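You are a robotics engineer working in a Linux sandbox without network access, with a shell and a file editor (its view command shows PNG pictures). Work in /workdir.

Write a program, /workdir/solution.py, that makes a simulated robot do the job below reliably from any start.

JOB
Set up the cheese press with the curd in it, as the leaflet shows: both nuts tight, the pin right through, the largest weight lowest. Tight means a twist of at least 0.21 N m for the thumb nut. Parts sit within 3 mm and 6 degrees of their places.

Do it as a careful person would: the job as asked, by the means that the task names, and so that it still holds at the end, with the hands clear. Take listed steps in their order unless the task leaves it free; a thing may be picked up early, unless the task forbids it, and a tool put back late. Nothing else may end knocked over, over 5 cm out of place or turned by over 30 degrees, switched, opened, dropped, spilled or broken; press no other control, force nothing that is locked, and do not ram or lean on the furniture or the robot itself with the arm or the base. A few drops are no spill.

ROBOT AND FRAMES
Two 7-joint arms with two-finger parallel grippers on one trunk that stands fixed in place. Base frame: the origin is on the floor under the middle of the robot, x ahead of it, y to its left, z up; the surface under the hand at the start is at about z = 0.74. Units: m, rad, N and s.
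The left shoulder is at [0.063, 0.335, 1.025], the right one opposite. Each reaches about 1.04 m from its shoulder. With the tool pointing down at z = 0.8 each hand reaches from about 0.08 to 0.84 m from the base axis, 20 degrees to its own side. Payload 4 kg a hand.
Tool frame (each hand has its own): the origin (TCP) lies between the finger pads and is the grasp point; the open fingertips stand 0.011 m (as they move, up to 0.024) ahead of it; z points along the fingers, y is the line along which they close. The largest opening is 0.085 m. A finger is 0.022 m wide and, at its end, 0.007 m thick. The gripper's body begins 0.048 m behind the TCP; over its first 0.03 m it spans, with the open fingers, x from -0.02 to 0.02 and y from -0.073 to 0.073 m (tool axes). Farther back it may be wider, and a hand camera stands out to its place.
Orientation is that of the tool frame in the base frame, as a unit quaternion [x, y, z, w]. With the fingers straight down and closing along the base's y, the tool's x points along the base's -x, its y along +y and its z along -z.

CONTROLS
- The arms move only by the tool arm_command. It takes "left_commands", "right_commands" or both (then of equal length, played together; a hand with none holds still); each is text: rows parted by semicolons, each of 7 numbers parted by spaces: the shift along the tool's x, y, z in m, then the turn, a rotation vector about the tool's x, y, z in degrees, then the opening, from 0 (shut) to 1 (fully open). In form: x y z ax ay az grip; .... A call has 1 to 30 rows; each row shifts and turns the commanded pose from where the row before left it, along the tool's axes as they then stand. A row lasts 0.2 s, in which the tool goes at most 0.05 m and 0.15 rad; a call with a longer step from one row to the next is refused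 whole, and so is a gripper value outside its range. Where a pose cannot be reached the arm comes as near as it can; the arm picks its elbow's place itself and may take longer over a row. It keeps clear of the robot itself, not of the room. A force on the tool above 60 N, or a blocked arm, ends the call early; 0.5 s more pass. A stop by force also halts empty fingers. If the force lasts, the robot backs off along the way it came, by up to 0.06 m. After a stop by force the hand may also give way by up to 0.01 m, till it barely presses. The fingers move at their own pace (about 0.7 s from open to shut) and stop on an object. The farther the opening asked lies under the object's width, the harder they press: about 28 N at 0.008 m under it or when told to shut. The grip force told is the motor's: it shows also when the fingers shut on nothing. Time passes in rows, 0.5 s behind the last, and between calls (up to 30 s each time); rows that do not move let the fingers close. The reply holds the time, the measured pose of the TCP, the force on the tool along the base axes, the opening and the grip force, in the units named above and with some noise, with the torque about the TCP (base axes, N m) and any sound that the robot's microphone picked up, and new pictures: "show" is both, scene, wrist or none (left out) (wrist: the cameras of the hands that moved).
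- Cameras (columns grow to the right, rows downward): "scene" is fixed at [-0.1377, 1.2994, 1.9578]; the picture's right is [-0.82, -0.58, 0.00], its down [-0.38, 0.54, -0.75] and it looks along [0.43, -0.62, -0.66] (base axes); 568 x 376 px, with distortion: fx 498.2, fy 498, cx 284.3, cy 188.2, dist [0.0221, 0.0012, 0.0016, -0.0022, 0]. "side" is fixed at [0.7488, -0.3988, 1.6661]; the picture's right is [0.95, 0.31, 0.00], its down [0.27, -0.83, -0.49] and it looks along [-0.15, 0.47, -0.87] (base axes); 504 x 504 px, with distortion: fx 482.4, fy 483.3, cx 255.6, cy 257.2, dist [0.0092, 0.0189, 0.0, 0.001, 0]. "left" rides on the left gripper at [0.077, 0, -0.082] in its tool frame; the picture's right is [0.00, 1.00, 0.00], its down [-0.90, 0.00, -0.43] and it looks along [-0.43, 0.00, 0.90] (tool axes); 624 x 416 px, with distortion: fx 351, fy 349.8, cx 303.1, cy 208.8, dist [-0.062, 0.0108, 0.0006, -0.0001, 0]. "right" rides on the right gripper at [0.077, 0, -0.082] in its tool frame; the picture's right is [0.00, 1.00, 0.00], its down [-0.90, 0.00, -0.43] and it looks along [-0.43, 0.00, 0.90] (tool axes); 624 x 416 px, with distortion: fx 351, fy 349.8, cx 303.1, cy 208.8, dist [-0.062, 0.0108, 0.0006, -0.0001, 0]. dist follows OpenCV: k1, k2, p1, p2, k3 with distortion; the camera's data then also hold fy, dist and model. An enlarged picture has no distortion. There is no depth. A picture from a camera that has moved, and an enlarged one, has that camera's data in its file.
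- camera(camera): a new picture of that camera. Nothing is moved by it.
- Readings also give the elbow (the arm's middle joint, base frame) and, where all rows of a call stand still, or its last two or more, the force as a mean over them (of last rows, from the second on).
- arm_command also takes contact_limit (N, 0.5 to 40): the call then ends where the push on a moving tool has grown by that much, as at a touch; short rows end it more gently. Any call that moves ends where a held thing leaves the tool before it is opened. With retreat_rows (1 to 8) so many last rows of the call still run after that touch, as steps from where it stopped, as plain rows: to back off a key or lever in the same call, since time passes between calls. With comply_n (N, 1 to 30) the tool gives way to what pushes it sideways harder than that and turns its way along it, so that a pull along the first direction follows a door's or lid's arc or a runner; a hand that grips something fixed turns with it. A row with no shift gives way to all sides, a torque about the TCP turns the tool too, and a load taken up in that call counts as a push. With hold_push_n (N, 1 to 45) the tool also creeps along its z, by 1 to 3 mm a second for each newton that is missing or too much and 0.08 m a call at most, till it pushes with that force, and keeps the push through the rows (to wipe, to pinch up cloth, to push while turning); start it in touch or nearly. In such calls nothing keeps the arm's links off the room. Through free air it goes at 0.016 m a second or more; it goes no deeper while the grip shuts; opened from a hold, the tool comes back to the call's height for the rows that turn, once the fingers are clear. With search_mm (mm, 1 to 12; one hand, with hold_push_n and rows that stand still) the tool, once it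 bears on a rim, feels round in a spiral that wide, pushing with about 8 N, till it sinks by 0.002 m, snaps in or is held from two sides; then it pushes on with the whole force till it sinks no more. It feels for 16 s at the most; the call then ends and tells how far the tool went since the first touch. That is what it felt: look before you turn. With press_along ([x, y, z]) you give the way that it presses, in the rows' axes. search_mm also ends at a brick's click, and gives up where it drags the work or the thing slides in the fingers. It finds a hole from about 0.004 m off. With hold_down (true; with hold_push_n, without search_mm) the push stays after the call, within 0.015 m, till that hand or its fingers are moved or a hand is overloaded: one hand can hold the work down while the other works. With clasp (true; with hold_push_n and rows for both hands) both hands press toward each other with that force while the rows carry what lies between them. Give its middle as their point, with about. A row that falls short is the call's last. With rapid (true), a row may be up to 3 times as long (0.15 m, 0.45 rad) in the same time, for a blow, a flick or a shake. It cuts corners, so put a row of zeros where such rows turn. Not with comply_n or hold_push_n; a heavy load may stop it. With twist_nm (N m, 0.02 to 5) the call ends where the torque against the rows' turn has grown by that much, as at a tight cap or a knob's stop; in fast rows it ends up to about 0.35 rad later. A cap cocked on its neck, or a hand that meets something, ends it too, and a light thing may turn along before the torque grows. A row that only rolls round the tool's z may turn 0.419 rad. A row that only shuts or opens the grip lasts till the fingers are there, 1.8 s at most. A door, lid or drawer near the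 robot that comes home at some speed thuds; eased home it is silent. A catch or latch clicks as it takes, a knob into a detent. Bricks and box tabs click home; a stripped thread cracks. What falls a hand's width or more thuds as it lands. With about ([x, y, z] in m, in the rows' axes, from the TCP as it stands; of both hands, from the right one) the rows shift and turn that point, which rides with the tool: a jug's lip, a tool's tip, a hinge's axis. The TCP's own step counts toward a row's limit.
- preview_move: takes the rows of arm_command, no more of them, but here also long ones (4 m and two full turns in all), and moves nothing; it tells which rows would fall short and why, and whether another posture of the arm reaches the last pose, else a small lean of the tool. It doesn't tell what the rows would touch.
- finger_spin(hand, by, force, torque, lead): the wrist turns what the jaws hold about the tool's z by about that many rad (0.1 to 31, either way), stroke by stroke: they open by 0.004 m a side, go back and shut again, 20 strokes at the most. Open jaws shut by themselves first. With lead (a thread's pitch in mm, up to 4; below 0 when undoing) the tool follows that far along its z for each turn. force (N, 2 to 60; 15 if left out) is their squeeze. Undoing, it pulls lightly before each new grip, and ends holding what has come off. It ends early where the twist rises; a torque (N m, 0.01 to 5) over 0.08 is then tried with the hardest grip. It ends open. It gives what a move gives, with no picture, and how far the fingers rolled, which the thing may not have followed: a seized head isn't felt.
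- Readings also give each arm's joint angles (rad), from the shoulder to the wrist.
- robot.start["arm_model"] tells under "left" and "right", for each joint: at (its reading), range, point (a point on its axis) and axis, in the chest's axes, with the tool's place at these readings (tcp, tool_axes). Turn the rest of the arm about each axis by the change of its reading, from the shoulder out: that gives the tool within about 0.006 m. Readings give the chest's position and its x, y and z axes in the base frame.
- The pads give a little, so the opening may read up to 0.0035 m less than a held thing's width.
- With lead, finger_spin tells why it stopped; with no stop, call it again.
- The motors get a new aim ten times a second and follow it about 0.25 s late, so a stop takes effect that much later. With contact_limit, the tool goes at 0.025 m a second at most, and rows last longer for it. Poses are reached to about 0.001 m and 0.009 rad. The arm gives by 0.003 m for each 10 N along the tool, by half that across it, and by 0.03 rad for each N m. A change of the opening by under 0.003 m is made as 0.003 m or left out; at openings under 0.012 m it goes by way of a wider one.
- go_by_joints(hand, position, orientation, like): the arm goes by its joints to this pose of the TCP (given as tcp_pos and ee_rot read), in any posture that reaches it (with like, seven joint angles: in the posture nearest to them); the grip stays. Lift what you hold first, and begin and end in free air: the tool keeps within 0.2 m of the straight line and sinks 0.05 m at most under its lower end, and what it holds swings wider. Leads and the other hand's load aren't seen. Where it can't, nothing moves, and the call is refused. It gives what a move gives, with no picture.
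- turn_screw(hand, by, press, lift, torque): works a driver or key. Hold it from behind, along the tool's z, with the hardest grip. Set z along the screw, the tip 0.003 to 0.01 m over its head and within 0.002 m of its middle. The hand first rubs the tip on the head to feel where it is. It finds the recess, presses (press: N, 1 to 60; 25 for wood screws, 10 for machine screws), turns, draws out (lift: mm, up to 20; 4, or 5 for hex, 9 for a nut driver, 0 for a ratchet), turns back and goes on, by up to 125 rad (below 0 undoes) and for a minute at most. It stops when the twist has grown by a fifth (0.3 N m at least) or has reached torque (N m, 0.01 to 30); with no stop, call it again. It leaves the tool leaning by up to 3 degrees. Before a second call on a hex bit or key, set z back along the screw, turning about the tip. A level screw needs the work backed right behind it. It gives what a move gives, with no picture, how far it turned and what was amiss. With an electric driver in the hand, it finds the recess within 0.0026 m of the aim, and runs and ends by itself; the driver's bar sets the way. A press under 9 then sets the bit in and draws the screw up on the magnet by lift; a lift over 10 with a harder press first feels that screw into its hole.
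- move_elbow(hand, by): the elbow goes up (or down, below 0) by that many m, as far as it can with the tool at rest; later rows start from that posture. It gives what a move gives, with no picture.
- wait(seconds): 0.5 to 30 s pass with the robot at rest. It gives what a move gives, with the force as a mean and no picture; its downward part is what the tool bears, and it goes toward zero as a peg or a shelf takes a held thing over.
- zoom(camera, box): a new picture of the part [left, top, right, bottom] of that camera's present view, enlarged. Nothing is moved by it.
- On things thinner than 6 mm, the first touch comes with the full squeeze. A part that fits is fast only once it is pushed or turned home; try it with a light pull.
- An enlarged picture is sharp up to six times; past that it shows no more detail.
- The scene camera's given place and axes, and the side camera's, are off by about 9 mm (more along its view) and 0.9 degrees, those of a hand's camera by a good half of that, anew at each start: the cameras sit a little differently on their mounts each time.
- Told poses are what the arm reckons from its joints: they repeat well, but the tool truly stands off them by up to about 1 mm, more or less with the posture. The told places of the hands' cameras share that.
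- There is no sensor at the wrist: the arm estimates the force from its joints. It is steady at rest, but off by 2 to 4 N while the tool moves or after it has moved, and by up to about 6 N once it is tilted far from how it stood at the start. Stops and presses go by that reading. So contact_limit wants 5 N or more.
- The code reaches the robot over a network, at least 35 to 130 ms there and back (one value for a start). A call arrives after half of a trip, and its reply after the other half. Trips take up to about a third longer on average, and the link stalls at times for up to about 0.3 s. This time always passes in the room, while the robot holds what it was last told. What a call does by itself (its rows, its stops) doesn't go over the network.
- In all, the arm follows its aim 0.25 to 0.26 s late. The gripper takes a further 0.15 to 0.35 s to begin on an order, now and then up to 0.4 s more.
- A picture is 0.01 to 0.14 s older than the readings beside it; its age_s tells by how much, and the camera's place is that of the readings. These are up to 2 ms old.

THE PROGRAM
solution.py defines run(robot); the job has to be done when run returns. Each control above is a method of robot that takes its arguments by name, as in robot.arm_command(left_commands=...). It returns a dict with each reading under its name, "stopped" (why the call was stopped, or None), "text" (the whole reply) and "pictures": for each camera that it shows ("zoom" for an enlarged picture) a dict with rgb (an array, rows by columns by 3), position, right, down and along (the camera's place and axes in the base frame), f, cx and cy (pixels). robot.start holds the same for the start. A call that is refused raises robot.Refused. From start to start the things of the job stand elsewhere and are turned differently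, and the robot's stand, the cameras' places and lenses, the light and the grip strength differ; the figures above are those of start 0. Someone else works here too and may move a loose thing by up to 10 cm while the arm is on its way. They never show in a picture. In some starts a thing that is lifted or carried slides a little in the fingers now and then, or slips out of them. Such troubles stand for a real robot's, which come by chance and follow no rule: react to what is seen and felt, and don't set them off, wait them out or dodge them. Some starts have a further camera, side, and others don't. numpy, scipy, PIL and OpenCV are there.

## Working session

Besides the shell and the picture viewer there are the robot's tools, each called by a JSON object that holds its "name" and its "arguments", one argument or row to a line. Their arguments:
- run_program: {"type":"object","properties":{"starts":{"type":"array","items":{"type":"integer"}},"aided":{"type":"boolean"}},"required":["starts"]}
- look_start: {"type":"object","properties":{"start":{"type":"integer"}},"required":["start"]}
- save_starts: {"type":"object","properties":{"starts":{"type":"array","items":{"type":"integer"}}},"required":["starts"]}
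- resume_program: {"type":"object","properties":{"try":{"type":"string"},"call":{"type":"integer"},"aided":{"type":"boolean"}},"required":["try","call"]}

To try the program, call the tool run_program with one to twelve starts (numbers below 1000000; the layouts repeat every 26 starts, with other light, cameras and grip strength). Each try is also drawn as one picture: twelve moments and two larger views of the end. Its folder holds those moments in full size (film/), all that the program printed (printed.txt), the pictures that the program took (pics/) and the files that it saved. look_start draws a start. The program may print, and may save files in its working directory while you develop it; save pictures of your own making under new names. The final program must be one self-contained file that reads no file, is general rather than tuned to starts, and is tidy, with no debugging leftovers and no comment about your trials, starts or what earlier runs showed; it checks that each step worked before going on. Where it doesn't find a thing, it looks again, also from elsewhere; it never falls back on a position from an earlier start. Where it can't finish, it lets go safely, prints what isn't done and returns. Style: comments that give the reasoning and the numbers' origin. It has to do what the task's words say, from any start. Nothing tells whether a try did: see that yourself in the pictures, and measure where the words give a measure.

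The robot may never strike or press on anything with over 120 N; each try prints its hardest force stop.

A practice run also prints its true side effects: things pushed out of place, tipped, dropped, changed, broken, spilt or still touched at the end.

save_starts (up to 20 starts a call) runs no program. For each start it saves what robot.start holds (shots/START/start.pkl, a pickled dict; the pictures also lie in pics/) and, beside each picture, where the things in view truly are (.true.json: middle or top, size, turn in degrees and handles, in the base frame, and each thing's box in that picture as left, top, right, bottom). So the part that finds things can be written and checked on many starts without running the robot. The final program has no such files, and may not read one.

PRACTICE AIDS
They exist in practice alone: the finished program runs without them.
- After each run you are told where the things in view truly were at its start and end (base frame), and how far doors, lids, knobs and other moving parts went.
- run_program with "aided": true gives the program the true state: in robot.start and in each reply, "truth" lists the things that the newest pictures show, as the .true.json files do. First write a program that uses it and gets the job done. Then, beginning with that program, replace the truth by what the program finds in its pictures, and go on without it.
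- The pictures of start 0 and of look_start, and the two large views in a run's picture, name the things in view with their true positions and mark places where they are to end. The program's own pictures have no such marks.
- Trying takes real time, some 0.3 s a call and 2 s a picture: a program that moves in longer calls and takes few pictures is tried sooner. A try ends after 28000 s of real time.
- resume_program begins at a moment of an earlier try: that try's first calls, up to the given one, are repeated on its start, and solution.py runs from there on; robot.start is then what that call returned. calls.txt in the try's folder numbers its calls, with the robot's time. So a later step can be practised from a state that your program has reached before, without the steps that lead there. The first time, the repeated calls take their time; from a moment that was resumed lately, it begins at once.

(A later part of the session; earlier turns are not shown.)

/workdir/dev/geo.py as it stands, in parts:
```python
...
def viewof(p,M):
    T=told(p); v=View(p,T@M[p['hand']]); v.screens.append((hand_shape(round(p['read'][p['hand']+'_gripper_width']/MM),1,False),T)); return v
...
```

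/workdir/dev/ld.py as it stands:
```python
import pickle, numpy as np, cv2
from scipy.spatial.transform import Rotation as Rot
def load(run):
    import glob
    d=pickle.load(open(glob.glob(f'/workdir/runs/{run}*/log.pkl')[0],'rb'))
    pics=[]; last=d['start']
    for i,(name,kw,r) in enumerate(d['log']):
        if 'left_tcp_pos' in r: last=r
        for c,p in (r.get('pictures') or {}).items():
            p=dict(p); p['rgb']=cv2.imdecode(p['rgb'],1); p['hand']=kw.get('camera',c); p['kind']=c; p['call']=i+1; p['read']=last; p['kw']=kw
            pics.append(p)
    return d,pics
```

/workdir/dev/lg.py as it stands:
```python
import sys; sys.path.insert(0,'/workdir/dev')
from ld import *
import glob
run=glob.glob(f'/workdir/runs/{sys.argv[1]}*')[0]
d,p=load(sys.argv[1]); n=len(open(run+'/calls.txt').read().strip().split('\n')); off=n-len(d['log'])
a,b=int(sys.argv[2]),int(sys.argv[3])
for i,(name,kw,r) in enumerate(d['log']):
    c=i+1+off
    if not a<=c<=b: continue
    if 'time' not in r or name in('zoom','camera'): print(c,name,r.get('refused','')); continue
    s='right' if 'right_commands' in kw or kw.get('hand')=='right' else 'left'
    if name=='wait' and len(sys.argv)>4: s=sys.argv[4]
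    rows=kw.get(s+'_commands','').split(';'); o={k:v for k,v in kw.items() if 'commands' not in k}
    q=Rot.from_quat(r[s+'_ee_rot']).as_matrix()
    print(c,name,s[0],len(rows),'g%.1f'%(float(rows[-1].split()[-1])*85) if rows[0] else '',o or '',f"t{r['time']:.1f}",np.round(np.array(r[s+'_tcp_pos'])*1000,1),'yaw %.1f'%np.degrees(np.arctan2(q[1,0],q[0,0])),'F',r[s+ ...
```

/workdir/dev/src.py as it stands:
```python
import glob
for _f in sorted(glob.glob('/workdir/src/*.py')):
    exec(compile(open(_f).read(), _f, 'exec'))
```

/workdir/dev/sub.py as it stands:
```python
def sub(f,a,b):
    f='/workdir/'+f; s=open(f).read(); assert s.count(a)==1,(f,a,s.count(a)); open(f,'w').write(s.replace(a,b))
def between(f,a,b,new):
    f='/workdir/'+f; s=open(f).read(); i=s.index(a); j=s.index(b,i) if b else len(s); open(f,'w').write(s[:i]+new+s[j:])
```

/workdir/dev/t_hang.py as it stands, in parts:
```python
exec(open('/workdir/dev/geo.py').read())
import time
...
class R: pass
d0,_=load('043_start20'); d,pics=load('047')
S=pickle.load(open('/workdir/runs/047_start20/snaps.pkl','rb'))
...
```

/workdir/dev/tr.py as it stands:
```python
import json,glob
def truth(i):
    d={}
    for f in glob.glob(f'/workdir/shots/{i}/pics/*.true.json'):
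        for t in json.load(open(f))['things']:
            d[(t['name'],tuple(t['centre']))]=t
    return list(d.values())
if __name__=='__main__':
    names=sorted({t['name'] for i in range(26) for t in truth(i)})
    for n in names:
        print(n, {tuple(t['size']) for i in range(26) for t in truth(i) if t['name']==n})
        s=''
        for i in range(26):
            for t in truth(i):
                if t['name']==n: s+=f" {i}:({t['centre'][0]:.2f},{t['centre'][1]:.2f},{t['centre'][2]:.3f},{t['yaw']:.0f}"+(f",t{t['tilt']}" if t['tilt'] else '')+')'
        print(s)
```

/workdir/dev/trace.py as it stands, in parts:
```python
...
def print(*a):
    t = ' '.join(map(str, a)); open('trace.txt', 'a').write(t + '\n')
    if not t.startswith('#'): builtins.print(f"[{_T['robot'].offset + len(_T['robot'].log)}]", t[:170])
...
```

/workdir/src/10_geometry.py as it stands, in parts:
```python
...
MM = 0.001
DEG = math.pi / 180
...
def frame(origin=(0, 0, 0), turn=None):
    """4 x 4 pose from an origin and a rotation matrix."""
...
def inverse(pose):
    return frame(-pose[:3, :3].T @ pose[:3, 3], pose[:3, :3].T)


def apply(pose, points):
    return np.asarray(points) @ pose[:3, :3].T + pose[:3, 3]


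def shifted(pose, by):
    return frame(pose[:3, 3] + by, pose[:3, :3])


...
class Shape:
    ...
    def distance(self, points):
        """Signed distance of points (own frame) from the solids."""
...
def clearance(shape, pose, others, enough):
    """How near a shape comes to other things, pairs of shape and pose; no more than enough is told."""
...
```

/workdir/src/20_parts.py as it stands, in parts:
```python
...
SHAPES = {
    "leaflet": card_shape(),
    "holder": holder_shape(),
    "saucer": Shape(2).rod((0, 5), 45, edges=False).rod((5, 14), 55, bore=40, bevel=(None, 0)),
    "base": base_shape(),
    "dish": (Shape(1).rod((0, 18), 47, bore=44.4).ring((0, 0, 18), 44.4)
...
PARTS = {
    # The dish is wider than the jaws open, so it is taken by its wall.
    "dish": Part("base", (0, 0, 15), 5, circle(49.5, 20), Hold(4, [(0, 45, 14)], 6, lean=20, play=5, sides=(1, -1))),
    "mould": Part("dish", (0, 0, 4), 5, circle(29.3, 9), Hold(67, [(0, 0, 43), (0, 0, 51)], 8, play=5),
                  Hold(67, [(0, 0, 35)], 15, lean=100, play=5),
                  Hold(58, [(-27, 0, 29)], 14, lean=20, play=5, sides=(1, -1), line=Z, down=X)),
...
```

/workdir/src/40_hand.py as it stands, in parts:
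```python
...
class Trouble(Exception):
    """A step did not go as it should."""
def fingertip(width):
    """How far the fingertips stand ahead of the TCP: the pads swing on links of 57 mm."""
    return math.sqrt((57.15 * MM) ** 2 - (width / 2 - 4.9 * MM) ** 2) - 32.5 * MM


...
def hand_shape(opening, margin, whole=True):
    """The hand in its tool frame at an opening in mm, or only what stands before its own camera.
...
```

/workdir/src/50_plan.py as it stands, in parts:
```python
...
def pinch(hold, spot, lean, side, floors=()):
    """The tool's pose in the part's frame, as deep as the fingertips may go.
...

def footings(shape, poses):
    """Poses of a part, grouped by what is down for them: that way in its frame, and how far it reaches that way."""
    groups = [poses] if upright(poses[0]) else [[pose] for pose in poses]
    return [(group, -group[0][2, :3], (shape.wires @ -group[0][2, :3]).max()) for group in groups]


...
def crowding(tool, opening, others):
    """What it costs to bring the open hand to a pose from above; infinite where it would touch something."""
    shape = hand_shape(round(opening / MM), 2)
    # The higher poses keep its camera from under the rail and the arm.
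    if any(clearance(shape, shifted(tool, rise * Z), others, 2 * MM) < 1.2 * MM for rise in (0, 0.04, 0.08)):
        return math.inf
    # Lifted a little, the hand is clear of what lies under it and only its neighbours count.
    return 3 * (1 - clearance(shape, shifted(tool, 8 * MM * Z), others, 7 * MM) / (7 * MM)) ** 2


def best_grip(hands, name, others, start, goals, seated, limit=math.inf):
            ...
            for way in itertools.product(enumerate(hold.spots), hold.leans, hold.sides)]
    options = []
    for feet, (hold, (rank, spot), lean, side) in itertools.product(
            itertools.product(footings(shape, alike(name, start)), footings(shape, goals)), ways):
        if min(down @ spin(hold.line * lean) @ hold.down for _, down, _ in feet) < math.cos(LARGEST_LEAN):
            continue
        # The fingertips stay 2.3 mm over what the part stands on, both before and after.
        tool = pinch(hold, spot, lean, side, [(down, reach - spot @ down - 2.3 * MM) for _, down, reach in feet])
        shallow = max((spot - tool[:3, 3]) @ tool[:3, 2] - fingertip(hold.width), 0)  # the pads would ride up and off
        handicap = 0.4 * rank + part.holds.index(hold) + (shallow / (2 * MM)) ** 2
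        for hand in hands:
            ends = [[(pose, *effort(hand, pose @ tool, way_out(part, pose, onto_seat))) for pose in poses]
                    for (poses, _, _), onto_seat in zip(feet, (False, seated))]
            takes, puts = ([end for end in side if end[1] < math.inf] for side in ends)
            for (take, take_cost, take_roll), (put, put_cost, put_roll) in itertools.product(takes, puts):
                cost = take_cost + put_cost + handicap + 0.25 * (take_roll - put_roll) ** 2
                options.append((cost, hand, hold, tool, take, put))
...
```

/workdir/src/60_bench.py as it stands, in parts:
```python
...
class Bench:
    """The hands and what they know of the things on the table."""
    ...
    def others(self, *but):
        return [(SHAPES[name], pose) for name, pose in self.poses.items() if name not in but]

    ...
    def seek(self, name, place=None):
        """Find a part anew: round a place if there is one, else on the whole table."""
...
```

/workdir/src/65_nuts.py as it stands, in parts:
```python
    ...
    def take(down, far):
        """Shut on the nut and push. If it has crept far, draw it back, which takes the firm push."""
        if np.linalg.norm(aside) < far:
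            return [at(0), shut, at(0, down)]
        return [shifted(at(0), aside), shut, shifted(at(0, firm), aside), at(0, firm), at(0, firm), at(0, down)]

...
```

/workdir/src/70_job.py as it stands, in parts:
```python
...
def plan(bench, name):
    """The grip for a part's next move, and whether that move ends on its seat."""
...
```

View /workdir/runs/048_start20/film.png

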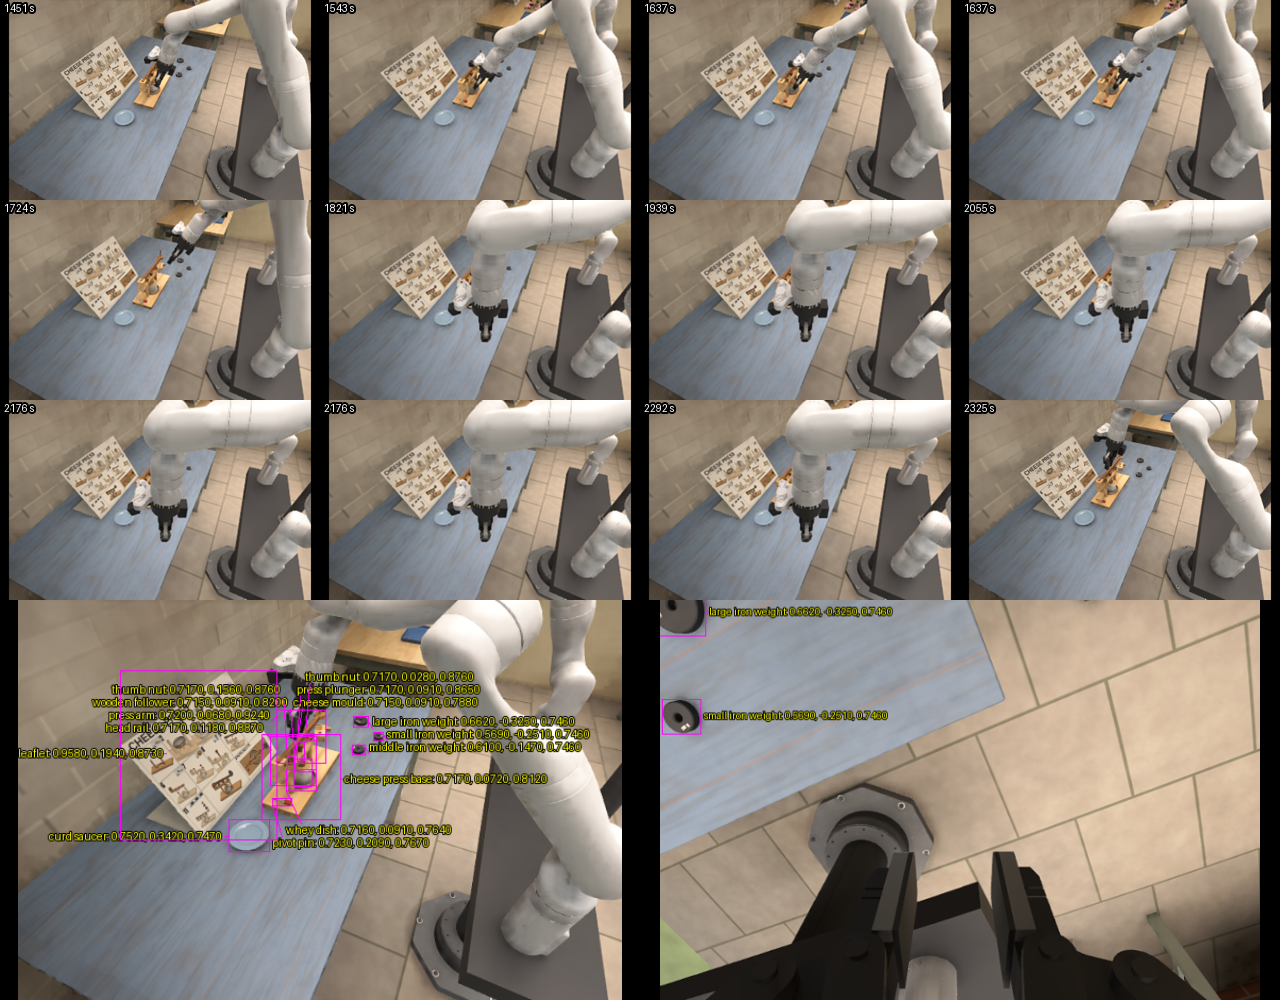

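```bash
cd /workdir; python dev/lg.py 048 757 763 | cut -c1-220; cat > dev/t_under.py <<'E'
exec(open('/workdir/dev/geo.py').read())
import time
def trace(*a): pass
class R: pass
d0,_=load('043_start20'); d,pics=load('048')
S=pickle.load(open('/workdir/runs/048_start20/snaps.pkl','rb')); print({k:v['call'] for k,v in S.items()})
def bench_at(snap):
    s=S[snap]; r=R(); r.start=d0['start']; B=Bench(r); vars(B).update(s['bench'])
    for h,e in zip(B.hands,s['hands']): h.mount=e['mount']
    M={h.side:h.mount for h in B.hands}
    ps=[p for p in pics if p['call']+611>s['call']]; vs=[viewof(p,M) for p in ps[:6]]
    sets=[vs[:3],vs[3:]]
    def ar(*a):
        if not sets: raise Trouble('more')
        return sets.pop(0)
    B.around=ar; n='pin'; B.poses.pop(n,None); B.seek(n,B.places[n]); return B
import os
if not os.path.exists('/tmp/under.pkl'):
    pickle.dump([bench_at(s).poses for s in ('pin+','pin+++')],open('/tmp/under.pkl','wb'))
r=R(); r.start=d0['start']; B=Bench(r); vars(B).update(S['pin+']['bench'])
for W in pickle.load(open('/tmp/under.pkl','rb')):
    B.poses=dict(W); n='pin'; print('pin in base',apply(inverse(W['base']),W[n][:3,3])*1000, inverse(W['base'])[:3,:3]@W[n][:3,2])
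    for k in range(3):
        t0=time.time()
        try: g,direct=plan(B,n)
        except Trouble as e: print(e); break
        tool=g.take@inverse(g.held); sh=hand_shape(round(g.hold.opening/MM),2)
        print(g.hand.side,PARTS[n].holds.index(g.hold),'%.1f'%g.cost,direct,'tool in pin',np.round(inverse(g.held)[:3,3]*1000,1),np.round(tool[:3,2],2),'%.0fs'%(time.time()-t0))
        print('  clear',[round(clearance(sh,shifted(tool,z*Z),B.others(n),.03)*1000,1) for z in np.arange(0,.21,.02)])
        B.poses[n]=g.put
        if direct: break
E
python dev/t_under.py
```

```text
757 arm_command r 1 g27.0  t1822.2 [ 437.7 -539.7 1053.1] yaw -23.3 F [0.8, -2.2, 1.4] T [0.24, 0.08, 0.18] w27.6 0.0  
758 arm_command r 30 g27.0  t1829.0 [614.6 109.8 884.5] yaw 161.0 F [1.4, -1.7, 1.6] T [0.24, 0.22, 0.34] w27.6 0.1  
759 arm_command r 6 g27.0  t1830.9 [638.7 197.8 847.2] yaw -173.8 F [1.9, -1.1, 4.0] T [0.12, 0.57, 0.49] w27.6 0.0  
760 zoom 
761 arm_command r 10 g27.0  t1833.9 [677.3 208.1 881. ] yaw -175.3 F [-0.6, -1.0, 1.3] T [0.08, 0.25, 0.15] w27.6 0.4 stopped in row 10 (right hand): the force on the tool passed its limit at 69 N (the readings are from 
762 arm_command r 1 g27.0  t1835.0 [676.7 209.8 881.1] yaw -175.2 F [1.9, -0.2, 2.3] T [0.02, 0.52, 0.32] w27.6 0.1  {'stops so far': '1, the hardest at 69 N'}
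763 arm_command r 5 g27.0  t1836.6 [676.2 209.6 926.7] yaw -175.2 F [1.2, -1.3, 1.2] T [0.18, 0.23, 0.41] w27.6 0.1  {'stops so far': '1, the hardest at 69 N'}
{'pin': 611, 'pin+': 633, 'pin++': 668, 'pin+++': 703, 'pin++++': 737, 'pin+++++': 772, 'pin++++++': 807, 'pin+++++++': 842}
pin in base [-116.18   -5.77   27.82] [-0.07  1.    0.  ]
right 0 14.1 True tool in pin [-20.1   0.  -38.1] [ 0.71  0.07 -0.71] 8s
  clear [np.float64(3.1), np.float64(18.1), np.float64(19.1), np.float64(12.7), np.float64(1.5), np.float64(4.1), np.float64(4.1), np.float64(4.1), np.float64(15.2), np.float64(29.4), 30.0]
pin in base [-115.97   -5.95   28.05] [-0.08  1.    0.02]
right 0 14.7 True tool in pin [-20.2   0.  -38.2] [ 0.72  0.08 -0.69] 7s
  clear [np.float64(3.0), np.float64(19.8), np.float64(19.8), np.float64(13.0), np.float64(1.9), np.float64(4.6), np.float64(4.6), np.float64(4.6), np.float64(15.5), np.float64(29.5), 30.0]
```

```bash
cd /workdir; for f in dev/t_plan*.py; do echo "== $f"; head -c 1800 $f; done; cat dev/geo.py; nproc
```

```text
== dev/t_plan.py
exec(open('/workdir/dev/geo.py').read())
import time,sys
def layout(i):
    W={}; tr=sorted(truth(i),key=lambda t:-t['centre'][1]); nuts=['first nut','second nut']
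    for t in tr:
        n=[k for k,v in TN.items() if v==t['name']][0]
        if 'nut' in n: n=nuts.pop(0)
        R=spin(Z*t['yaw']*DEG)
        if n=='pin':
            R=R@spin(X*t['tilt']*DEG)@np.c_[-Z,-X,Y]; W[n]=frame(np.array(t['centre'])-R@[0,0,.012],R)
            W[n][2,3]+=max(0,TABLE-apply(W[n],SHAPES[n].wires)[:,2].min())
        else:
            c=np.array(CENTRE.get(n,(0,0,0)))*MM*[1,1,0]; W[n]=frame(np.r_[t['centre'][:2],TABLE+.005*(n=='curd')]-R@c,R)
    return W
class R: pass
if __name__=='__main__':
  for i in map(int,sys.argv[1:]) if len(sys.argv)>1 else range(26):
    r=R(); r.start=pickle.load(open(f'/workdir/shots/{i}/start.pkl','rb')); H=[Hand(r,s) for s in ('left','right')]
    W=layout(i); o=f'{i:2d}'; t0=time.time()
    for n,p in PARTS.items():
        seat=W[p.on]@p.seat
        g=best_grip(H,n,W[n],alike(n,seat),[TABLE_TOP]+[(SHAPES[k],v) for k,v in W.items() if k!=n])
        if g.hand: T=g.put@inverse(g.held); o+=f" {n[:3]} {g.hand.side[0].upper()}{math.acos(min(1,-T[2,2]))/DEG*np.sign(T[2,0]+.01):3.0f} {g.cost:4.1f}"
        else: o+=f" {n[:3]} ---------"
        W[n]=seat
    print(o,'%.0fs'%(time.time()-t0),flush=True)
== dev/t_plan2.py
exec(open('/workdir/dev/t_plan.py').read().split("if __name__")[0])
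def trace(*a): pass
for i in map(int,sys.argv[1:]) if len(sys.argv)>1 else range(26):
    r=R(); r.start=pickle.load(open(f'/workdir/shots/{i}/start.pkl','rb')); B=Bench(r); tr=truth(i)
    lf=[t for t in tr if t['name']=='leaflet']
    import tr as TR
    B.poses=W=layout(i) if not lf else None
    o=f'{i:2d}'; t0=time.time()
    b=W['base']; W['leaflet']=frame([b[0,3]+0.19,b[1,3],0.751],spin(-Y*55*DEG))
    B.table=Delaunay(np.vstack([apply(pose, shape.wires)[:, :2] for shape, pose in B.others()]))
    for n,p in PARTS.items():
        for k in range(3):
            try: g,direct=plan(B,n)
            except Trouble: o+=f' {n[:3]} FAIL'; break
            if g.cost>4 or not direct or k: T=g.put@inverse(g.held); o+=f" {n[:3]} {g.hand.side[0].upper()}{math.acos(min(1,-T[2,2]))/DEG*np.sign(T[2,0]+.01):.0f} {g.cost:.1f}"+('' if direct else '>')
            if direct: break
            W[n]=g.put
        W[n]=seat_of(B,n)
        if 'nut' in n:
            h,tool,low,span=strokes(B,n); o+=f' [{h.side[0]}{math.acos(-tool[2,2])/DEG:.0f}/{span/DEG:.0f}]'
    print(o,'%.0fs'%(time.time()-t0),flush=True)
== dev/t_plan3.py
exec(open('/workdir/dev/t_pin.py').read().split("if __name__")[0])
import time
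for run in sys.argv[1:]:
    B,d,pics=benchof(run); W=B.poses; o=run; t0=time.time()
    M={h.side:h.mount for h in B.hands}
    if len(W)<17 or '24' in run:
        vs=[viewof(p,M) for p in pics if p['kind']!='zoom'][:8]; pin=W['pin']; B.poses={}; B.sweep=lambda: vs; B.survey(); W=B.poses; W['pin']=pin
    for n,p in PARTS.items():
        for k in range(3):
            try: g,direct=plan(B,n)
            except Trouble: o+=f' {n[:3]} FAIL'; break
            if g.cost>4 or not direct or k or n=='pin':
                T=g.put@inverse(g.held); K=g.take@inverse(g.held); o+=f" {n[:3]}{p.holds.index(g.hold) or ''} {g.hand.side[0].upper()}{math.acos(min(1,-K[2,2]))/DEG*np.sign(K[2,0]+.01):.0f}/{math.acos(min(1,-T[2,2]))/DEG*np.sign(T[2,0]+.01):.0f} {g.cost:.1f}"+('' if direct else '>')
            if direct: break
            W[n]=g.put
        W[n]=seat_of(B,n)
        if 'nut' in n:
            h,tool,low,span=strokes(B,n); o+=f' [{h.side[0]}{math.acos(-tool[2,2])/DEG:.0f}/{span/DEG:.0f}]'
    print(o,'%.0fs'%(time.time()-t0),flush=True)
== dev/t_plan4.py
exec(open('/workdir/dev/t_pin.py').read().split("if __name__")[0])
import time
rng=np.random.default_rng(int(sys.argv[1])); B,d,pics=benchof('032_start0')
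for k in range(int(sys.argv[2])):
    x,y,yaw=rng.uniform(.68,.755),rng.uniform(-.08,.2),rng.uniform(60,112)*rng.choice([-1,1])
    W=B.poses={'base':level((x,y,TABLE),yaw*DEG),'leaflet':frame([x+0.15,y,0.751],spin(-Y*55*DEG))}; o='%.3f %.3f %4.0f'%(x,y,yaw)
    B.table=Delaunay(np.array([[.45,-.4],[.45,.45],[.9,.45],[.9,-.4]]))
    for n,p in PARTS.items():
        gs=[]
        for s in list(stops(B,n)):
            gs.append(best_grip(B.hands,n,s,alike(n,seat_of(B,n)),[TABLE_TOP,*B.others()],True,min([g.cost for g in gs],default=math.inf)))
        c=min(g.cost for g in gs)
        if c>6: o+=f' {n[:3]} {c:.0f}'
        W[n]=seat_of(B,n)
        if 'nut' in n:
            try: h,tool,low,span=strokes(B,n); o+=f' [{h.side[0]}{math.acos(-tool[2,2])/DEG:.0f}/{span/DEG:.0f}]'
            except Trouble: o+=' [FAIL]'
    print(o,flush=True)
import sys; sys.path.insert(0,'/workdir/dev')
from ld import *
exec(open('/workdir/dev/src.py').read())
from tr import truth
np.set_printoptions(precision=2,suppress=True,linewidth=200)
NOM=frame([0.0768,0,-0.0809],spin(-25.535*DEG*Y)@np.array([[0,-1,0],[1,0,0],[0,0,1.]]))
def told(p):
    R=np.c_[p['right'],p['down'],p['along']]; u,_,vt=np.linalg.svd(R); R=u@vt@NOM[:3,:3].T
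    return frame(p['read'][p['hand']+'_tcp_pos'],Rotation.from_quat(p['read'][p['hand']+'_ee_rot']).as_matrix())
def mount(q): return NOM@frame(np.array(q[:3])*MM,spin(np.array(q[3:])*DEG))
def mkview(p,q):
    if 'view' not in p: p['view']=View(p,np.eye(4)); p['tool']=told(p)
    v=p['view']; v.pose=p['tool']@mount(q); v.back=inverse(v.pose); v.eye=v.pose[:3,3]
    return v
def draw(v,items,sc=1):
    im=cv2.resize(v.rgb[:,:,::-1],None,fx=sc,fy=sc,interpolation=cv2.INTER_CUBIC)
    for sh,pose,*o in items:
        _,px,an=outline(v,sh,pose,*o)
        if not len(px): continue
        off,far,_=matches(v,px,an)
        for (x,y),f,o in zip(px,far,off):
            cv2.circle(im,(int(((x+.5)*sc-.5)*16),int(((y+.5)*sc-.5)*16)),14,(0,255,0) if f<3 and abs(o)<1 else (255,0,255),-1,cv2.LINE_AA,4)
    return im
def grid(ims,cols,name='/workdir/dev/v.png',sc=1):
    H,W=int(ims[0].shape[0]*sc),int(ims[0].shape[1]*sc)
    a=[cv2.resize(i,(W,H),interpolation=cv2.INTER_AREA) for i in ims]
    while len(a)%cols: a.append(np.zeros_like(a[0]))
    cv2.imwrite(name,np.vstack([np.hstack(a[i:i+cols]) for i in range(0,len(a),cols)]))
def triang(vs,pxs):
    A=np.zeros((3,3));b=np.zeros(3)
    for v,px in zip(vs,pxs):
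        d=unit(v.pose[:3,:3]@np.r_[(px-v.centre)/v.f,1]); M=np.eye(3)-np.outer(d,d); A+=M;b+=M@v.eye
    return np.linalg.solve(A,b)
def onplane(v,px,o,n):
    d=v.pose[:3,:3]@np.r_[(np.array(px)-v.centre)/v.f,1]; return v.eye+d*((o-v.eye)@n)/(d@n)

def mountof(d,pics,h):
    class R:
        start=d['start']
        def __init__(s): s.z=[p for p in pics if p['hand']==h][:2]
        def zoom(s,**k): return {'pictures':{'zoom':s.z.pop(0)}}
    H=Hand(R(),h); H.calibrate(); return H.mount
def viewof(p,M):
    T=told(p); v=View(p,T@M[p['hand']]); v.screens.append((hand_shape(round(p['read'][p['hand']+'_gripper_width']/MM),1,False),T)); return v
TN={'base':'cheese press base','dish':'whey dish','mould':'cheese mould','curd':'round of curd','follower':'wooden follower','rail':'head rail','first nut':'thumb nut','second nut':'thumb nut','plunger':'press plunger','arm':'press arm','pin':'pivot pin','large weight':'large iron weight','middle weight':'middle iron weight','small weight':'small iron weight','holder':'pin holder','saucer':'curd saucer'}
CENTRE={'base':(20,0,72.5),'rail':(-27.5,0,32.5),'arm':(137,0,29),'pin':(0,0,12)}
def miss(name,pose,tr):
    c=apply(pose,np.array(CENTRE.get(name,(0,0,0)))*MM)
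    return min((np.hypot(*(c[:2]-t['centre'][:2]))*1000 for t in tr if t['name']==TN.get(name)),default=-1)
2
```

```bash
cd /workdir; cat > dev/t_bite.py <<'E'
exec(open('/workdir/dev/geo.py').read())
def bite(shape, hold, tool):
    x, z = np.meshgrid(np.arange(-10.5, 11) * MM, fingertip(hold.width) - np.arange(0.5, 25) * MM)
    return max((shape.distance(apply(tool, np.c_[x.ravel(), np.full(x.size, side * (hold.width / 2 - 0.8 * MM)), z.ravel()])) < 0).sum() for side in (-1, 1))
for n,p in PARTS.items():
    if n in('second nut','middle weight','small weight'): continue
    for hi,h in enumerate(p.holds):
        for spot in h.spots:
            print(n,hi,spot*1000,[ (round(l/DEG),int(bite(SHAPES[n],h,pinch(h,spot,l,1)))) for l in h.leans[::2 if len(h.leans)<20 else 4]])
E
python dev/t_bite.py
```

```text
dish 0 [ 0. 45. 14.] [(-15, 131), (0, 180), (15, 131)]
mould 0 [ 0.  0. 43.] [(-45, 274), (-30, 282), (-15, 306), (0, 322), (15, 306), (30, 282), (45, 274)]
mould 0 [ 0.  0. 51.] [(-45, 164), (-30, 166), (-15, 190), (0, 210), (15, 190), (30, 166), (45, 164)]Traceback (most recent call last):
  File "/workdir/dev/t_bite.py", line 9, in <module>
    print(n,hi,spot*1000,[ (round(l/DEG),int(bite(SHAPES[n],h,pinch(h,spot,l,1)))) for l in h.leans[::2 if len(h.leans)<20 else 4]])
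                                                              ~~~~~^^^^^^^^^^^^
  File "/workdir/src/50_plan.py", line 28, in pinch
    aside = max(np.linspace(-reach, reach, 7), key=lambda aside: past(aside) - 0.1 * abs(aside))
  File "/workdir/src/50_plan.py", line 28, in <lambda>
    aside = max(np.linspace(-reach, reach, 7), key=lambda aside: past(aside) - 0.1 * abs(aside))
                                                                 ~~~~^^^^^^^
  File "/workdir/src/50_plan.py", line 24, in past
    return min(12 * MM, *((dip - aside * (across @ down) - corner(down)) / max(along @ down, 0.3)
                          for down, dip in floors))
TypeError: 'float' object is not iterable
```

```bash
cd /workdir; sed -i 's/pinch(h,spot,l,1)/pinch(h,spot,l,1,[(h.down,1)])/' dev/t_bite.py; python dev/t_bite.py
```

```text
dish 0 [ 0. 45. 14.] [(-15, 131), (0, 180), (15, 131)]
mould 0 [ 0.  0. 43.] [(-45, 274), (-30, 282), (-15, 306), (0, 322), (15, 306), (30, 282), (45, 274)]
mould 0 [ 0.  0. 51.] [(-45, 164), (-30, 166), (-15, 190), (0, 210), (15, 190), (30, 166), (45, 164)]
mould 1 [ 0.  0. 35.] [(-98, 322), (-68, 346), (-38, 376), (-7, 367), (22, 377), (52, 368), (82, 322)]
mould 2 [-27.   0.  29.] [(-15, 80), (0, 76), (15, 80)]
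curd 0 [ 0.  0. 34.] [(-22, 154), (-7, 171), (7, 171), (22, 154)]
curd 1 [ 0.  0. 24.] [(-98, 296), (-68, 318), (-38, 356), (-7, 335), (22, 355), (52, 344), (82, 296)]
follower 0 [ 0.  0. 20.] [(-45, 98), (-30, 108), (-15, 110), (0, 112), (15, 110), (30, 108), (45, 98)]
follower 1 [0. 0. 6.] [(-180, 168), (-150, 162), (-120, 162), (-90, 168), (-60, 148), (-30, 144), (0, 168), (30, 144), (60, 148), (90, 168), (120, 162), (150, 162)]
rail 0 [-48.   0.   7.] [(-45, 136), (-30, 157), (-15, 201), (0, 264), (15, 201), (30, 157), (45, 136)]
rail 0 [-32.   0.   7.] [(-45, 136), (-30, 157), (-15, 201), (0, 264), (15, 201), (30, 157), (45, 136)]
rail 0 [-64.   0.   7.] [(-45, 136), (-30, 157), (-15, 201), (0, 264), (15, 201), (30, 157), (45, 136)]
rail 1 [-121.    0.   49.] [(-98, 550), (-68, 550), (-38, 549), (-7, 550), (22, 550), (52, 549), (82, 550)]
first nut 0 [0.  0.  9.4] [(-45, 30), (-30, 61), (-15, 82), (0, 100), (15, 82), (30, 61), (45, 30)]
first nut 1 [0.  0.  9.4] [(-180, 100), (-150, 84), (-120, 84), (-90, 100), (-60, 53), (-30, 79), (0, 100), (30, 79), (60, 53), (90, 100), (120, 84), (150, 84)]
plunger 0 [ 0.  0. 55.] [(-52, 109), (-38, 113), (-22, 120), (-7, 121), (7, 121), (22, 120), (38, 113), (52, 109)]
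plunger 1 [ 0.  0. 20.] [(-180, 150), (-150, 173), (-120, 152), (-90, 132), (-60, 152), (-30, 173), (0, 150), (30, 173), (60, 152), (90, 132), (120, 152), (150, 173)]
plunger 1 [ 0.  0. 32.] [(-180, 150), (-150, 173), (-120, 152), (-90, 132), (-60, 152), (-30, 173), (0, 150), (30, 173), (60, 152), (90, 132), (120, 152), (150, 173)]
arm 0 [66.  0. 10.] [(-52, 296), (-38, 286), (-22, 304), (-7, 346), (7, 346), (22, 304), (38, 286), (52, 296)]
arm 0 [80.  0. 10.] [(-52, 296), (-38, 286), (-22, 304), (-7, 346), (7, 346), (22, 304), (38, 286), (52, 291)]
arm 0 [110.   0.  10.] [(-52, 213), (-38, 202), (-22, 233), (-7, 279), (7, 279), (22, 235), (38, 206), (52, 202)]
arm 0 [150.   0.  10.] [(-52, 174), (-38, 160), (-22, 192), (-7, 249), (7, 255), (22, 213), (38, 177), (52, 164)]
arm 1 [267.5   0.   40. ] [(-120, 122), (-90, 88), (-60, 122), (-30, 138), (0, 100), (30, 138), (60, 122), (90, 88), (120, 122)]
pin 0 [  0.    0.  -13.5] [(-45, 4), (-30, 28), (-15, 79), (0, 105), (15, 100), (30, 82), (45, 59)]
pin 0 [  0.   0. -18.] [(-45, 0), (-30, 8), (-15, 49), (0, 77), (15, 76), (30, 75), (45, 74)]
pin 0 [  0.    0.  -21.5] [(-45, 0), (-30, 1), (-15, 30), (0, 49), (15, 53), (30, 61), (45, 73)]
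pin 1 [ 0.  0. 15.] [(-45, 71), (-30, 53), (-15, 81), (0, 88), (15, 81), (30, 50), (45, 45)]
pin 1 [ 0.  0. 22.] [(-45, 45), (-30, 50), (-15, 81), (0, 88), (15, 81), (30, 50), (45, 44)]
pin 1 [ 0.  0. 29.] [(-45, 45), (-30, 50), (-15, 77), (0, 80), (15, 72), (30, 35), (45, 18)]
pin 2 [ 0.  0. 12.] [(-45, 103), (-30, 118), (-15, 140), (0, 156), (15, 140), (30, 118), (45, 103)]
large weight 0 [0. 0. 6.] [(-45, 71), (-30, 90), (-15, 103), (0, 140), (15, 103), (30, 90), (45, 71)]
```

```bash
cd /workdir; rm -rf /tmp/src_bak5; cp -r src /tmp/src_bak5; python - <<'P'
exec(open('dev/sub.py').read())
sub('src/50_plan.py','''def footings(''','''def bite(shape, hold, tool):
    """How many square millimetres of a part come within 0.8 mm of the better placed pad."""
    face = np.array(list(itertools.product(np.arange(-10.5, 11), [0], -np.arange(0.5, 25)))) * MM
    pads = [face + (0, side * (hold.width / 2 - 0.8 * MM), fingertip(hold.width)) for side in (-1, 1)]
    return max((shape.distance(apply(tool, pad)) < 0).sum() for pad in pads)


def footings(''')
sub('src/50_plan.py','''        shallow = max(''','''        if bite(shape, hold, tool) < 25:
            continue
        shallow = max(''')
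P
cat >> dev/t_under.py <<'E'
rd=d['log'][761-646][2]; T=frame(rd['right_tcp_pos'],Rotation.from_quat(rd['right_ee_rot']).as_matrix()); print(T)
B.poses=W
for dz in (0.02,0.01,0,-.01,-.02,-.04,-.07):
    print(dz,{k:round(clearance(hand_shape(27,0),shifted(T,dz*Z),[(SHAPES[k],v)],.03)*1000,1) for k,v in W.items() if k in('rail','arm','base','first nut')})
print(d['log'][761-646][1])
E
python dev/t_under.py
```

```text
{'pin': 611, 'pin+': 633, 'pin++': 668, 'pin+++': 703, 'pin++++': 737, 'pin+++++': 772, 'pin++++++': 807, 'pin+++++++': 842}
pin in base [-116.18   -5.77   27.82] [-0.07  1.    0.  ]
neither hand can get at the pin
pin in base [-115.97   -5.95   28.05] [-0.08  1.    0.02]
neither hand can get at the pin
[[-0.84 -0.09  0.54  0.68]
 [-0.07  1.    0.06  0.21]
 [-0.55  0.01 -0.84  0.88]
 [ 0.    0.    0.    1.  ]]
0.02 {'base': 30.0, 'rail': np.float64(-4.1), 'first nut': np.float64(21.1), 'arm': np.float64(6.4)}
0.01 {'base': np.float64(29.9), 'rail': np.float64(-4.1), 'first nut': np.float64(20.2), 'arm': np.float64(11.8)}
0 {'base': np.float64(25.9), 'rail': np.float64(-4.1), 'first nut': np.float64(20.7), 'arm': np.float64(14.7)}
-0.01 {'base': np.float64(19.6), 'rail': np.float64(-5.4), 'first nut': np.float64(13.6), 'arm': np.float64(14.8)}
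-0.02 {'base': np.float64(17.3), 'rail': np.float64(-2.4), 'first nut': np.float64(7.7), 'arm': np.float64(18.7)}
-0.04 {'base': np.float64(15.4), 'rail': np.float64(4.7), 'first nut': np.float64(11.6), 'arm': np.float64(23.5)}
-0.07 {'base': np.float64(12.3), 'rail': np.float64(13.5), 'first nut': np.float64(20.4), 'arm': np.float64(23.7)}
{'right_commands': '-0.018736 -0.000085 -0.031753 0.000000 0.000000 0.000000 0.317647; -0.018736 -0.000085 -0.031753 0.000000 0.000000 0.000000 0.317647; -0.018736 -0.000085 -0.031753 0.000000 0.000000 0.000000 0.317647; -0.013816 0.000012 0.008152 0.001889 1.101051 0.135873 0.317647; -0.013970 0.000046 0.007885 -0.000128 1.100911 0.137011 0.317647; 0.017457 0.000000 0.032364 0.000000 0.000000 0.000000 0.317647; 0.017457 0.000000 0.032364 0.000000 0.000000 0.000000 0.317647; 0.017457 0.000000 0.032364 0.000000 0.000000 0.000000 0.317647; 0.017457 0.000000 0.032364 0.000000 0.000000 0.000000 0.317647; 0.000000 0.000000 0.000000 0.000000 0.000000 0.000000 0.317647'}
```

```bash
cd /workdir; python - <<'P'
exec(open('dev/sub.py').read())
sub('src/50_plan.py','''    # The higher poses keep its camera from under the rail and the arm.
    if any(clearance(shape, shifted(tool, rise * Z), others, 2 * MM) < 1.2 * MM for rise in (0, 0.04, 0.08)):''','''    # The higher poses keep it from under the rail and the arm.
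    if any(clearance(shape, shifted(tool, rise * Z), others, 2 * MM) < 1.2 * MM for rise in (0, 0.04, 0.08, 0.12)):''')
P
sed -i "s#/workdir/src/\*.py#'+__import__('os').environ.get('SRC','/workdir/src')+'/*.py#" dev/src.py; sed -i "s#glob.glob(''+#glob.glob(#" dev/src.py; cat dev/src.py
sed 's/if g.cost>4 or not direct or k:/if True:/' dev/t_plan2.py > dev/t_plan5.py
export OMP_NUM_THREADS=1 OPENBLAS_NUM_THREADS=1
(SRC=/tmp/src_bak5 python dev/t_plan5.py > /tmp/p_old.txt 2>&1 &) ; timeout 570 python dev/t_plan5.py > /tmp/p_new.txt 2>&1; wc -l /tmp/p_*.txt; diff <(sed 's/ [0-9]*s$//' /tmp/p_old.txt) <(sed 's/ [0-9]*s$//' /tmp/p_new.txt); tail -3 /tmp/p_new.txt
```

```text
import glob
for _f in sorted(glob.glob(__import__('os').environ.get('SRC','/workdir/src')+'/*.py')):
    exec(compile(open(_f).read(), _f, 'exec'))
  5 /tmp/p_new.txt
  5 /tmp/p_old.txt
 10 total
    W[n]=seat_of(B,n)
         ^^^^^^^
NameError: name 'seat_of' is not defined. Did you mean: 'best_of'?
```

```bash
cd /workdir; sed -i 's/seat_of(B,n)/B.seat(n)/' dev/t_plan5.py; cat /tmp/p_new.txt
export OMP_NUM_THREADS=1 OPENBLAS_NUM_THREADS=1
(SRC=/tmp/src_bak5 timeout 560 python dev/t_plan5.py > /tmp/p_old.txt 2>&1 &) ; timeout 560 python dev/t_plan5.py > /tmp/p_new.txt 2>&1; wc -l /tmp/p_*.txt; diff <(sed 's/ [0-9]*s$//' /tmp/p_old.txt) <(sed 's/ [0-9]*s$//' /tmp/p_new.txt); tail -3 /tmp/p_new.txt;  tail -3 /tmp/p_old.txt
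```

```text
Traceback (most recent call last):
  File "/workdir/dev/t_plan5.py", line 18, in <module>
    W[n]=seat_of(B,n)
         ^^^^^^^
NameError: name 'seat_of' is not defined. Did you mean: 'best_of'?
  26 /tmp/p_new.txt
  26 /tmp/p_old.txt
  52 total
2c2
<  1 dis L0 0.6 mou L8 1.4 cur L15 1.2 fol L23 2.6 rai L8 0.6 fir L8 0.4 [l0/60] sec R8 0.5 [r15/135] plu L8 0.9 arm L-8 1.9 pin R23 3.0 lar R8 0.3 mid R8 0.3 sma R8 0.3
---
>  1 dis L0 0.6 mou L8 1.4 cur L15 1.2 fol L23 2.6 rai L8 0.6 fir L8 0.4 [l0/60] sec R8 0.5 [r15/135] plu L8 0.9 arm L-8 1.9 pin R23 3.6 lar R8 0.3 mid R8 0.3 sma R8 0.3
5c5
<  4 dis L8 1.2 mou L0 0.5 cur L0 0.0 fol L15 1.2 rai L0 0.0 fir L0 0.2 [l0/60] sec L0 0.3 [l0/180] plu L15 1.1 arm L0 0.0 pin L23 2.9 lar R15 1.1 mid R15 1.1 sma L15 1.1
---
>  4 dis L8 1.2 mou L0 0.5 cur L0 0.0 fol L15 1.2 rai L0 0.0 fir L0 0.2 [l0/60] sec L0 0.3 [l0/180] plu L15 1.1 arm L0 0.0 pin L15 3.4 lar R15 1.1 mid R15 1.1 sma L15 1.1
16c16
< 15 dis L0 0.6 mou L0 0.5 cur L0 0.0 fol L0 0.0 rai L0 0.0 fir L0 0.2 [l0/60] sec R0 0.2 [r0/180] plu L0 0.1 arm L0 0.0 pin L30 6.1 lar R0 0.0 mid R0 0.0 sma R8 0.6
---
> 15 dis L0 0.6 mou L0 0.5 cur L0 0.0 fol L0 0.0 rai L0 0.0 fir L0 0.2 [l0/60] sec R0 0.2 [r0/180] plu L0 0.1 arm L0 0.0 pin L0 2.6> pin L0 0.4 lar R0 0.0 mid R0 0.0 sma R8 0.6
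24c24
< 23 dis R0 0.6 mou L8 1.2 cur L8 0.3 fol L8 0.3 rai L0 0.0 fir L0 0.2 [l0/60] sec R8 0.5 [r0/180] plu R0 0.3 arm L0 0.5 pin R30 5.4 lar R0 0.0 mid R0 0.0 sma R0 0.0
---
> 23 dis R0 0.6 mou L8 1.2 cur L8 0.3 fol L8 0.3 rai L0 0.0 fir L0 0.2 [l0/60] sec R8 0.5 [r0/180] plu R0 0.3 arm L0 0.5 pin R8 2.1> pin L0 0.4 lar R0 0.0 mid R0 0.0 sma R0 0.0
23 dis R0 0.6 mou L8 1.2 cur L8 0.3 fol L8 0.3 rai L0 0.0 fir L0 0.2 [l0/60] sec R8 0.5 [r0/180] plu R0 0.3 arm L0 0.5 pin R8 2.1> pin L0 0.4 lar R0 0.0 mid R0 0.0 sma R0 0.0 14s
24 dis L15 1.7 mou L23 3.5> mou L15 4.9 cur L23 2.7 fol L15 2.5 rai L-30 12.4 fir R23 2.7 [l30/60] sec L15 1.3 [l15/105] plu R15 2.5 arm L23 10.1 pin R30 5.7 lar R30 4.5 mid L8 0.4 sma L30 4.5 17s
25 dis L0 0.6 mou L0 0.5 cur L0 0.0 fol L0 0.0 rai L0 2.8 fir L-8 0.7 [l0/60] sec L0 0.2 [l0/180] plu L0 0.0 arm L0 0.0 pin R0 3.2> pin L0 0.9 lar R8 0.3 mid R8 0.3 sma R8 0.3 13s
23 dis R0 0.6 mou L8 1.2 cur L8 0.3 fol L8 0.3 rai L0 0.0 fir L0 0.2 [l0/60] sec R8 0.5 [r0/180] plu R0 0.3 arm L0 0.5 pin R30 5.4 lar R0 0.0 mid R0 0.0 sma R0 0.0 10s
24 dis L15 1.7 mou L23 3.5> mou L15 4.9 cur L23 2.7 fol L15 2.5 rai L-30 12.4 fir R23 2.7 [l30/60] sec L15 1.3 [l15/105] plu R15 2.5 arm L23 10.1 pin R30 5.7 lar R30 4.5 mid L8 0.4 sma L30 4.5 17s
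25 dis L0 0.6 mou L0 0.5 cur L0 0.0 fol L0 0.0 rai L0 2.8 fir L-8 0.7 [l0/60] sec L0 0.2 [l0/180] plu L0 0.0 arm L0 0.0 pin R0 3.2> pin L0 0.9 lar R8 0.3 mid R8 0.3 sma R8 0.3 13s
```

```bash
cd /workdir; echo "def experiment(bench, name): pass" > dev/x_exp.py; dev/b
```

```text
2028 solution.py
```

{"name": "run_program", "arguments": {
  "starts": [33,46,50]
}}

```text
start 33: the program ran to its end; ended at 1665 s after 710 calls; force stops 0; side effects: none; picture: runs/049_start33/film.png
truly, at the start (base frame, m): cheese press base middle [0.708, 0.038, 0.812], turned 90.0 degrees; whey dish middle [0.612, 0.281, 0.749], turned -69.0 degrees; cheese mould middle [0.495, 0.436, 0.769], turned -126.0 degrees; round of curd middle [0.766, 0.281, 0.766], turned -92.0 degrees; wooden follower middle [0.855, 0.411, 0.754], turned 27.0 degrees; head rail middle [0.466, 0.04, 0.772], turned 82.0 degrees; press plunger middle [0.584, 0.057, 0.771], turned -98.0 degrees; press arm middle [0.53, 0.047, 0.769], turned -90.0 degrees; pivot pin middle [0.635, -0.217, 0.747], turned 98.0 degrees; large iron weight middle [0.638, -0.395, 0.746], turned -129.0 degrees; middle iron weight middle [0.595, -0.115, 0.746], turned -3.0 degrees; small iron weight middle [0.469, -0.131, 0.746], turned -8.0 degrees; thumb nut middle [0.474, 0.224, 0.747], turned 100.0 degrees; thumb nut middle [0.404, -0.209, 0.747], turned -33.0 degrees; pin holder middle [0.702, -0.21, 0.753], turned -90.0 degrees; curd saucer middle [0.766, 0.281, 0.747], turned -92.0 degrees
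truly, at the end (base frame, m): cheese press base middle [0.709, 0.038, 0.812], turned 89.0 degrees; whey dish middle [0.709, 0.017, 0.764], turned -87.0 degrees; cheese mould middle [0.709, 0.018, 0.788], turned -172.0 degrees; round of curd middle [0.71, 0.017, 0.785], turned -109.0 degrees; wooden follower middle [0.71, 0.018, 0.82], turned -34.0 degrees; head rail middle [0.709, -0.009, 0.887], turned 89.0 degrees; press plunger middle [0.71, 0.019, 0.865], turned -100.0 degrees; press arm middle [0.711, 0.038, 0.924], turned 89.0 degrees; pivot pin middle [0.645, 0.129, 0.747], turned -8.0 degrees; large iron weight middle [0.638, -0.395, 0.746], turned -129.0 degrees; middle iron weight middle [0.595, -0.115, 0.746], turned -3.0 degrees; small iron weight middle [0.469, -0.131, 0.746], turned -8.0 degrees; thumb nut middle [0.71, 0.082, 0.876], turned 72.0 degrees; thumb nut middle [0.707, -0.046, 0.876], turned -88.0 degrees; curd saucer middle [0.766, 0.281, 0.747], turned -92.0 degrees; leaflet middle [0.952, 0.066, 0.873], turned -87.0 degrees
[434] the pin is not where it was; looking again
[478] the pin stuck short of its seat
[486] the pin stuck short of its seat
[497] the pin stuck short of its seat
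[506] the pin stuck short of its seat
[507] the pin does not go in; looking again
[556] the pin stuck short of its seat
[568] the pin stuck short of its seat
[580] the pin stuck short of its seat
[591] the pin stuck short of its seat
[592] the pin does not go in; looking again
[621] neither hand can get at the pin; looking again
[645] neither hand can get at the pin; looking again
[677] the fingers did not close on the pin; looking again
[704] neither hand can get at the pin; looking again
[710] GAVE UP the pin could not be put in

start 46: the program ran to its end; ended at 1039 s after 542 calls; force stops 0; side effects: none; picture: runs/049_start46/film.png
truly, at the start (base frame, m): cheese press base middle [0.738, 0.076, 0.812], turned -85.0 degrees; whey dish middle [0.518, 0.484, 0.749], turned -53.0 degrees; cheese mould middle [0.654, 0.524, 0.769], turned -15.0 degrees; round of curd middle [0.752, 0.342, 0.766], turned -89.0 degrees; wooden follower middle [0.648, 0.364, 0.754], turned -176.0 degrees; head rail middle [0.5, 0.024, 0.772], turned 77.0 degrees; press plunger middle [0.657, -0.212, 0.771], turned 153.0 degrees; press arm middle [0.605, 0.05, 0.769], turned -92.0 degrees; pivot pin middle [0.733, -0.247, 0.747], turned -129.0 degrees; large iron weight middle [0.662, -0.325, 0.746], turned 170.0 degrees; middle iron weight middle [0.61, -0.147, 0.746], turned 99.0 degrees; small iron weight middle [0.569, -0.251, 0.746], turned -81.0 degrees; thumb nut middle [0.568, 0.325, 0.747], turned 7.0 degrees; thumb nut middle [0.527, -0.156, 0.747], turned -42.0 degrees; pin holder middle [0.764, -0.19, 0.753], turned -72.0 degrees; curd saucer middle [0.752, 0.342, 0.747], turned -89.0 degrees
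truly, at the end (base frame, m): cheese press base middle [0.739, 0.076, 0.812], turned -85.0 degrees; whey dish middle [0.737, 0.097, 0.764], turned -107.0 degrees; cheese mould middle [0.738, 0.096, 0.788], turned -55.0 degrees; round of curd middle [0.736, 0.094, 0.785], turned -108.0 degrees; wooden follower middle [0.738, 0.097, 0.82], turned 159.0 degrees; head rail middle [0.735, 0.122, 0.887], turned -85.0 degrees; press plunger middle [0.737, 0.095, 0.864], turned 173.0 degrees; press arm middle [0.738, 0.075, 0.924], turned -85.0 degrees; pivot pin middle [0.723, 0.211, 0.909], turned -85.0 degrees; large iron weight middle [0.749, -0.054, 0.91], turned -171.0 degrees; middle iron weight middle [0.749, -0.056, 0.923], turned 106.0 degrees; small iron weight middle [0.749, -0.055, 0.935], turned -59.0 degrees; thumb nut middle [0.732, 0.16, 0.876], turned -25.0 degrees; thumb nut middle [0.742, 0.032, 0.876], turned -44.0 degrees
[31] the dish is not where it was; looking again
[276] the second nut stuck short of its seat
[542] DONE

start 50: the program ran to its end; ended at 9 s after 6 calls; force stops 0; side effects: none; picture: runs/049_start50/film.png
truly, at the start (base frame, m): cheese press base middle [0.734, 0.01, 0.812], turned 101.0 degrees; whey dish middle [0.55, 0.351, 0.749], turned 79.0 degrees; cheese mould middle [0.865, 0.419, 0.769], turned -90.0 degrees; round of curd middle [0.764, 0.256, 0.766], turned -87.0 degrees; wooden follower middle [0.756, 0.387, 0.754], turned -70.0 degrees; head rail middle [0.527, 0.042, 0.772], turned -89.0 degrees; press plunger middle [0.463, -0.29, 0.771], turned 19.0 degrees; press arm middle [0.602, 0.0, 0.769], turned -92.0 degrees; pivot pin middle [0.654, -0.238, 0.747], turned 49.0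 degrees; large iron weight middle [0.61, -0.371, 0.746], turned -127.0 degrees; middle iron weight middle [0.51, -0.207, 0.746], turned 79.0 degrees; small iron weight middle [0.532, -0.357, 0.746], turned 115.0 degrees; thumb nut middle [0.477, 0.187, 0.747], turned 72.0 degrees; thumb nut middle [0.493, -0.129, 0.747], turned 117.0 degrees; curd saucer middle [0.764, 0.256, 0.747], turned -87.0 degrees; pin holder middle [0.752, -0.26, 0.753], turned -90.0 degrees
truly, at the end (base frame, m): cheese press base middle [0.734, 0.01, 0.812], turned 101.0 degrees; whey dish middle [0.55, 0.351, 0.749], turned 79.0 degrees; cheese mould middle [0.865, 0.419, 0.769], turned -90.0 degrees; round of curd middle [0.764, 0.256, 0.766], turned -87.0 degrees; wooden follower middle [0.756, 0.387, 0.754], turned -70.0 degrees; head rail middle [0.527, 0.042, 0.772], turned -89.0 degrees; press plunger middle [0.463, -0.29, 0.771], turned 19.0 degrees; press arm middle [0.602, 0.0, 0.769], turned -92.0 degrees; pivot pin middle [0.654, -0.238, 0.747], turned 49.0 degrees; large iron weight middle [0.61, -0.371, 0.746], turned -127.0 degrees; middle iron weight middle [0.51, -0.207, 0.746], turned 79.0 degrees; small iron weight middle [0.532, -0.357, 0.746], turned 115.0 degrees; thumb nut middle [0.477, 0.187, 0.747], turned 72.0 degrees; thumb nut middle [0.493, -0.129, 0.747], turned 117.0 degrees; pin holder middle [0.752, -0.26, 0.753], turned -90.0 degrees
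[6] GAVE UP the left camera does not show its fingers
```

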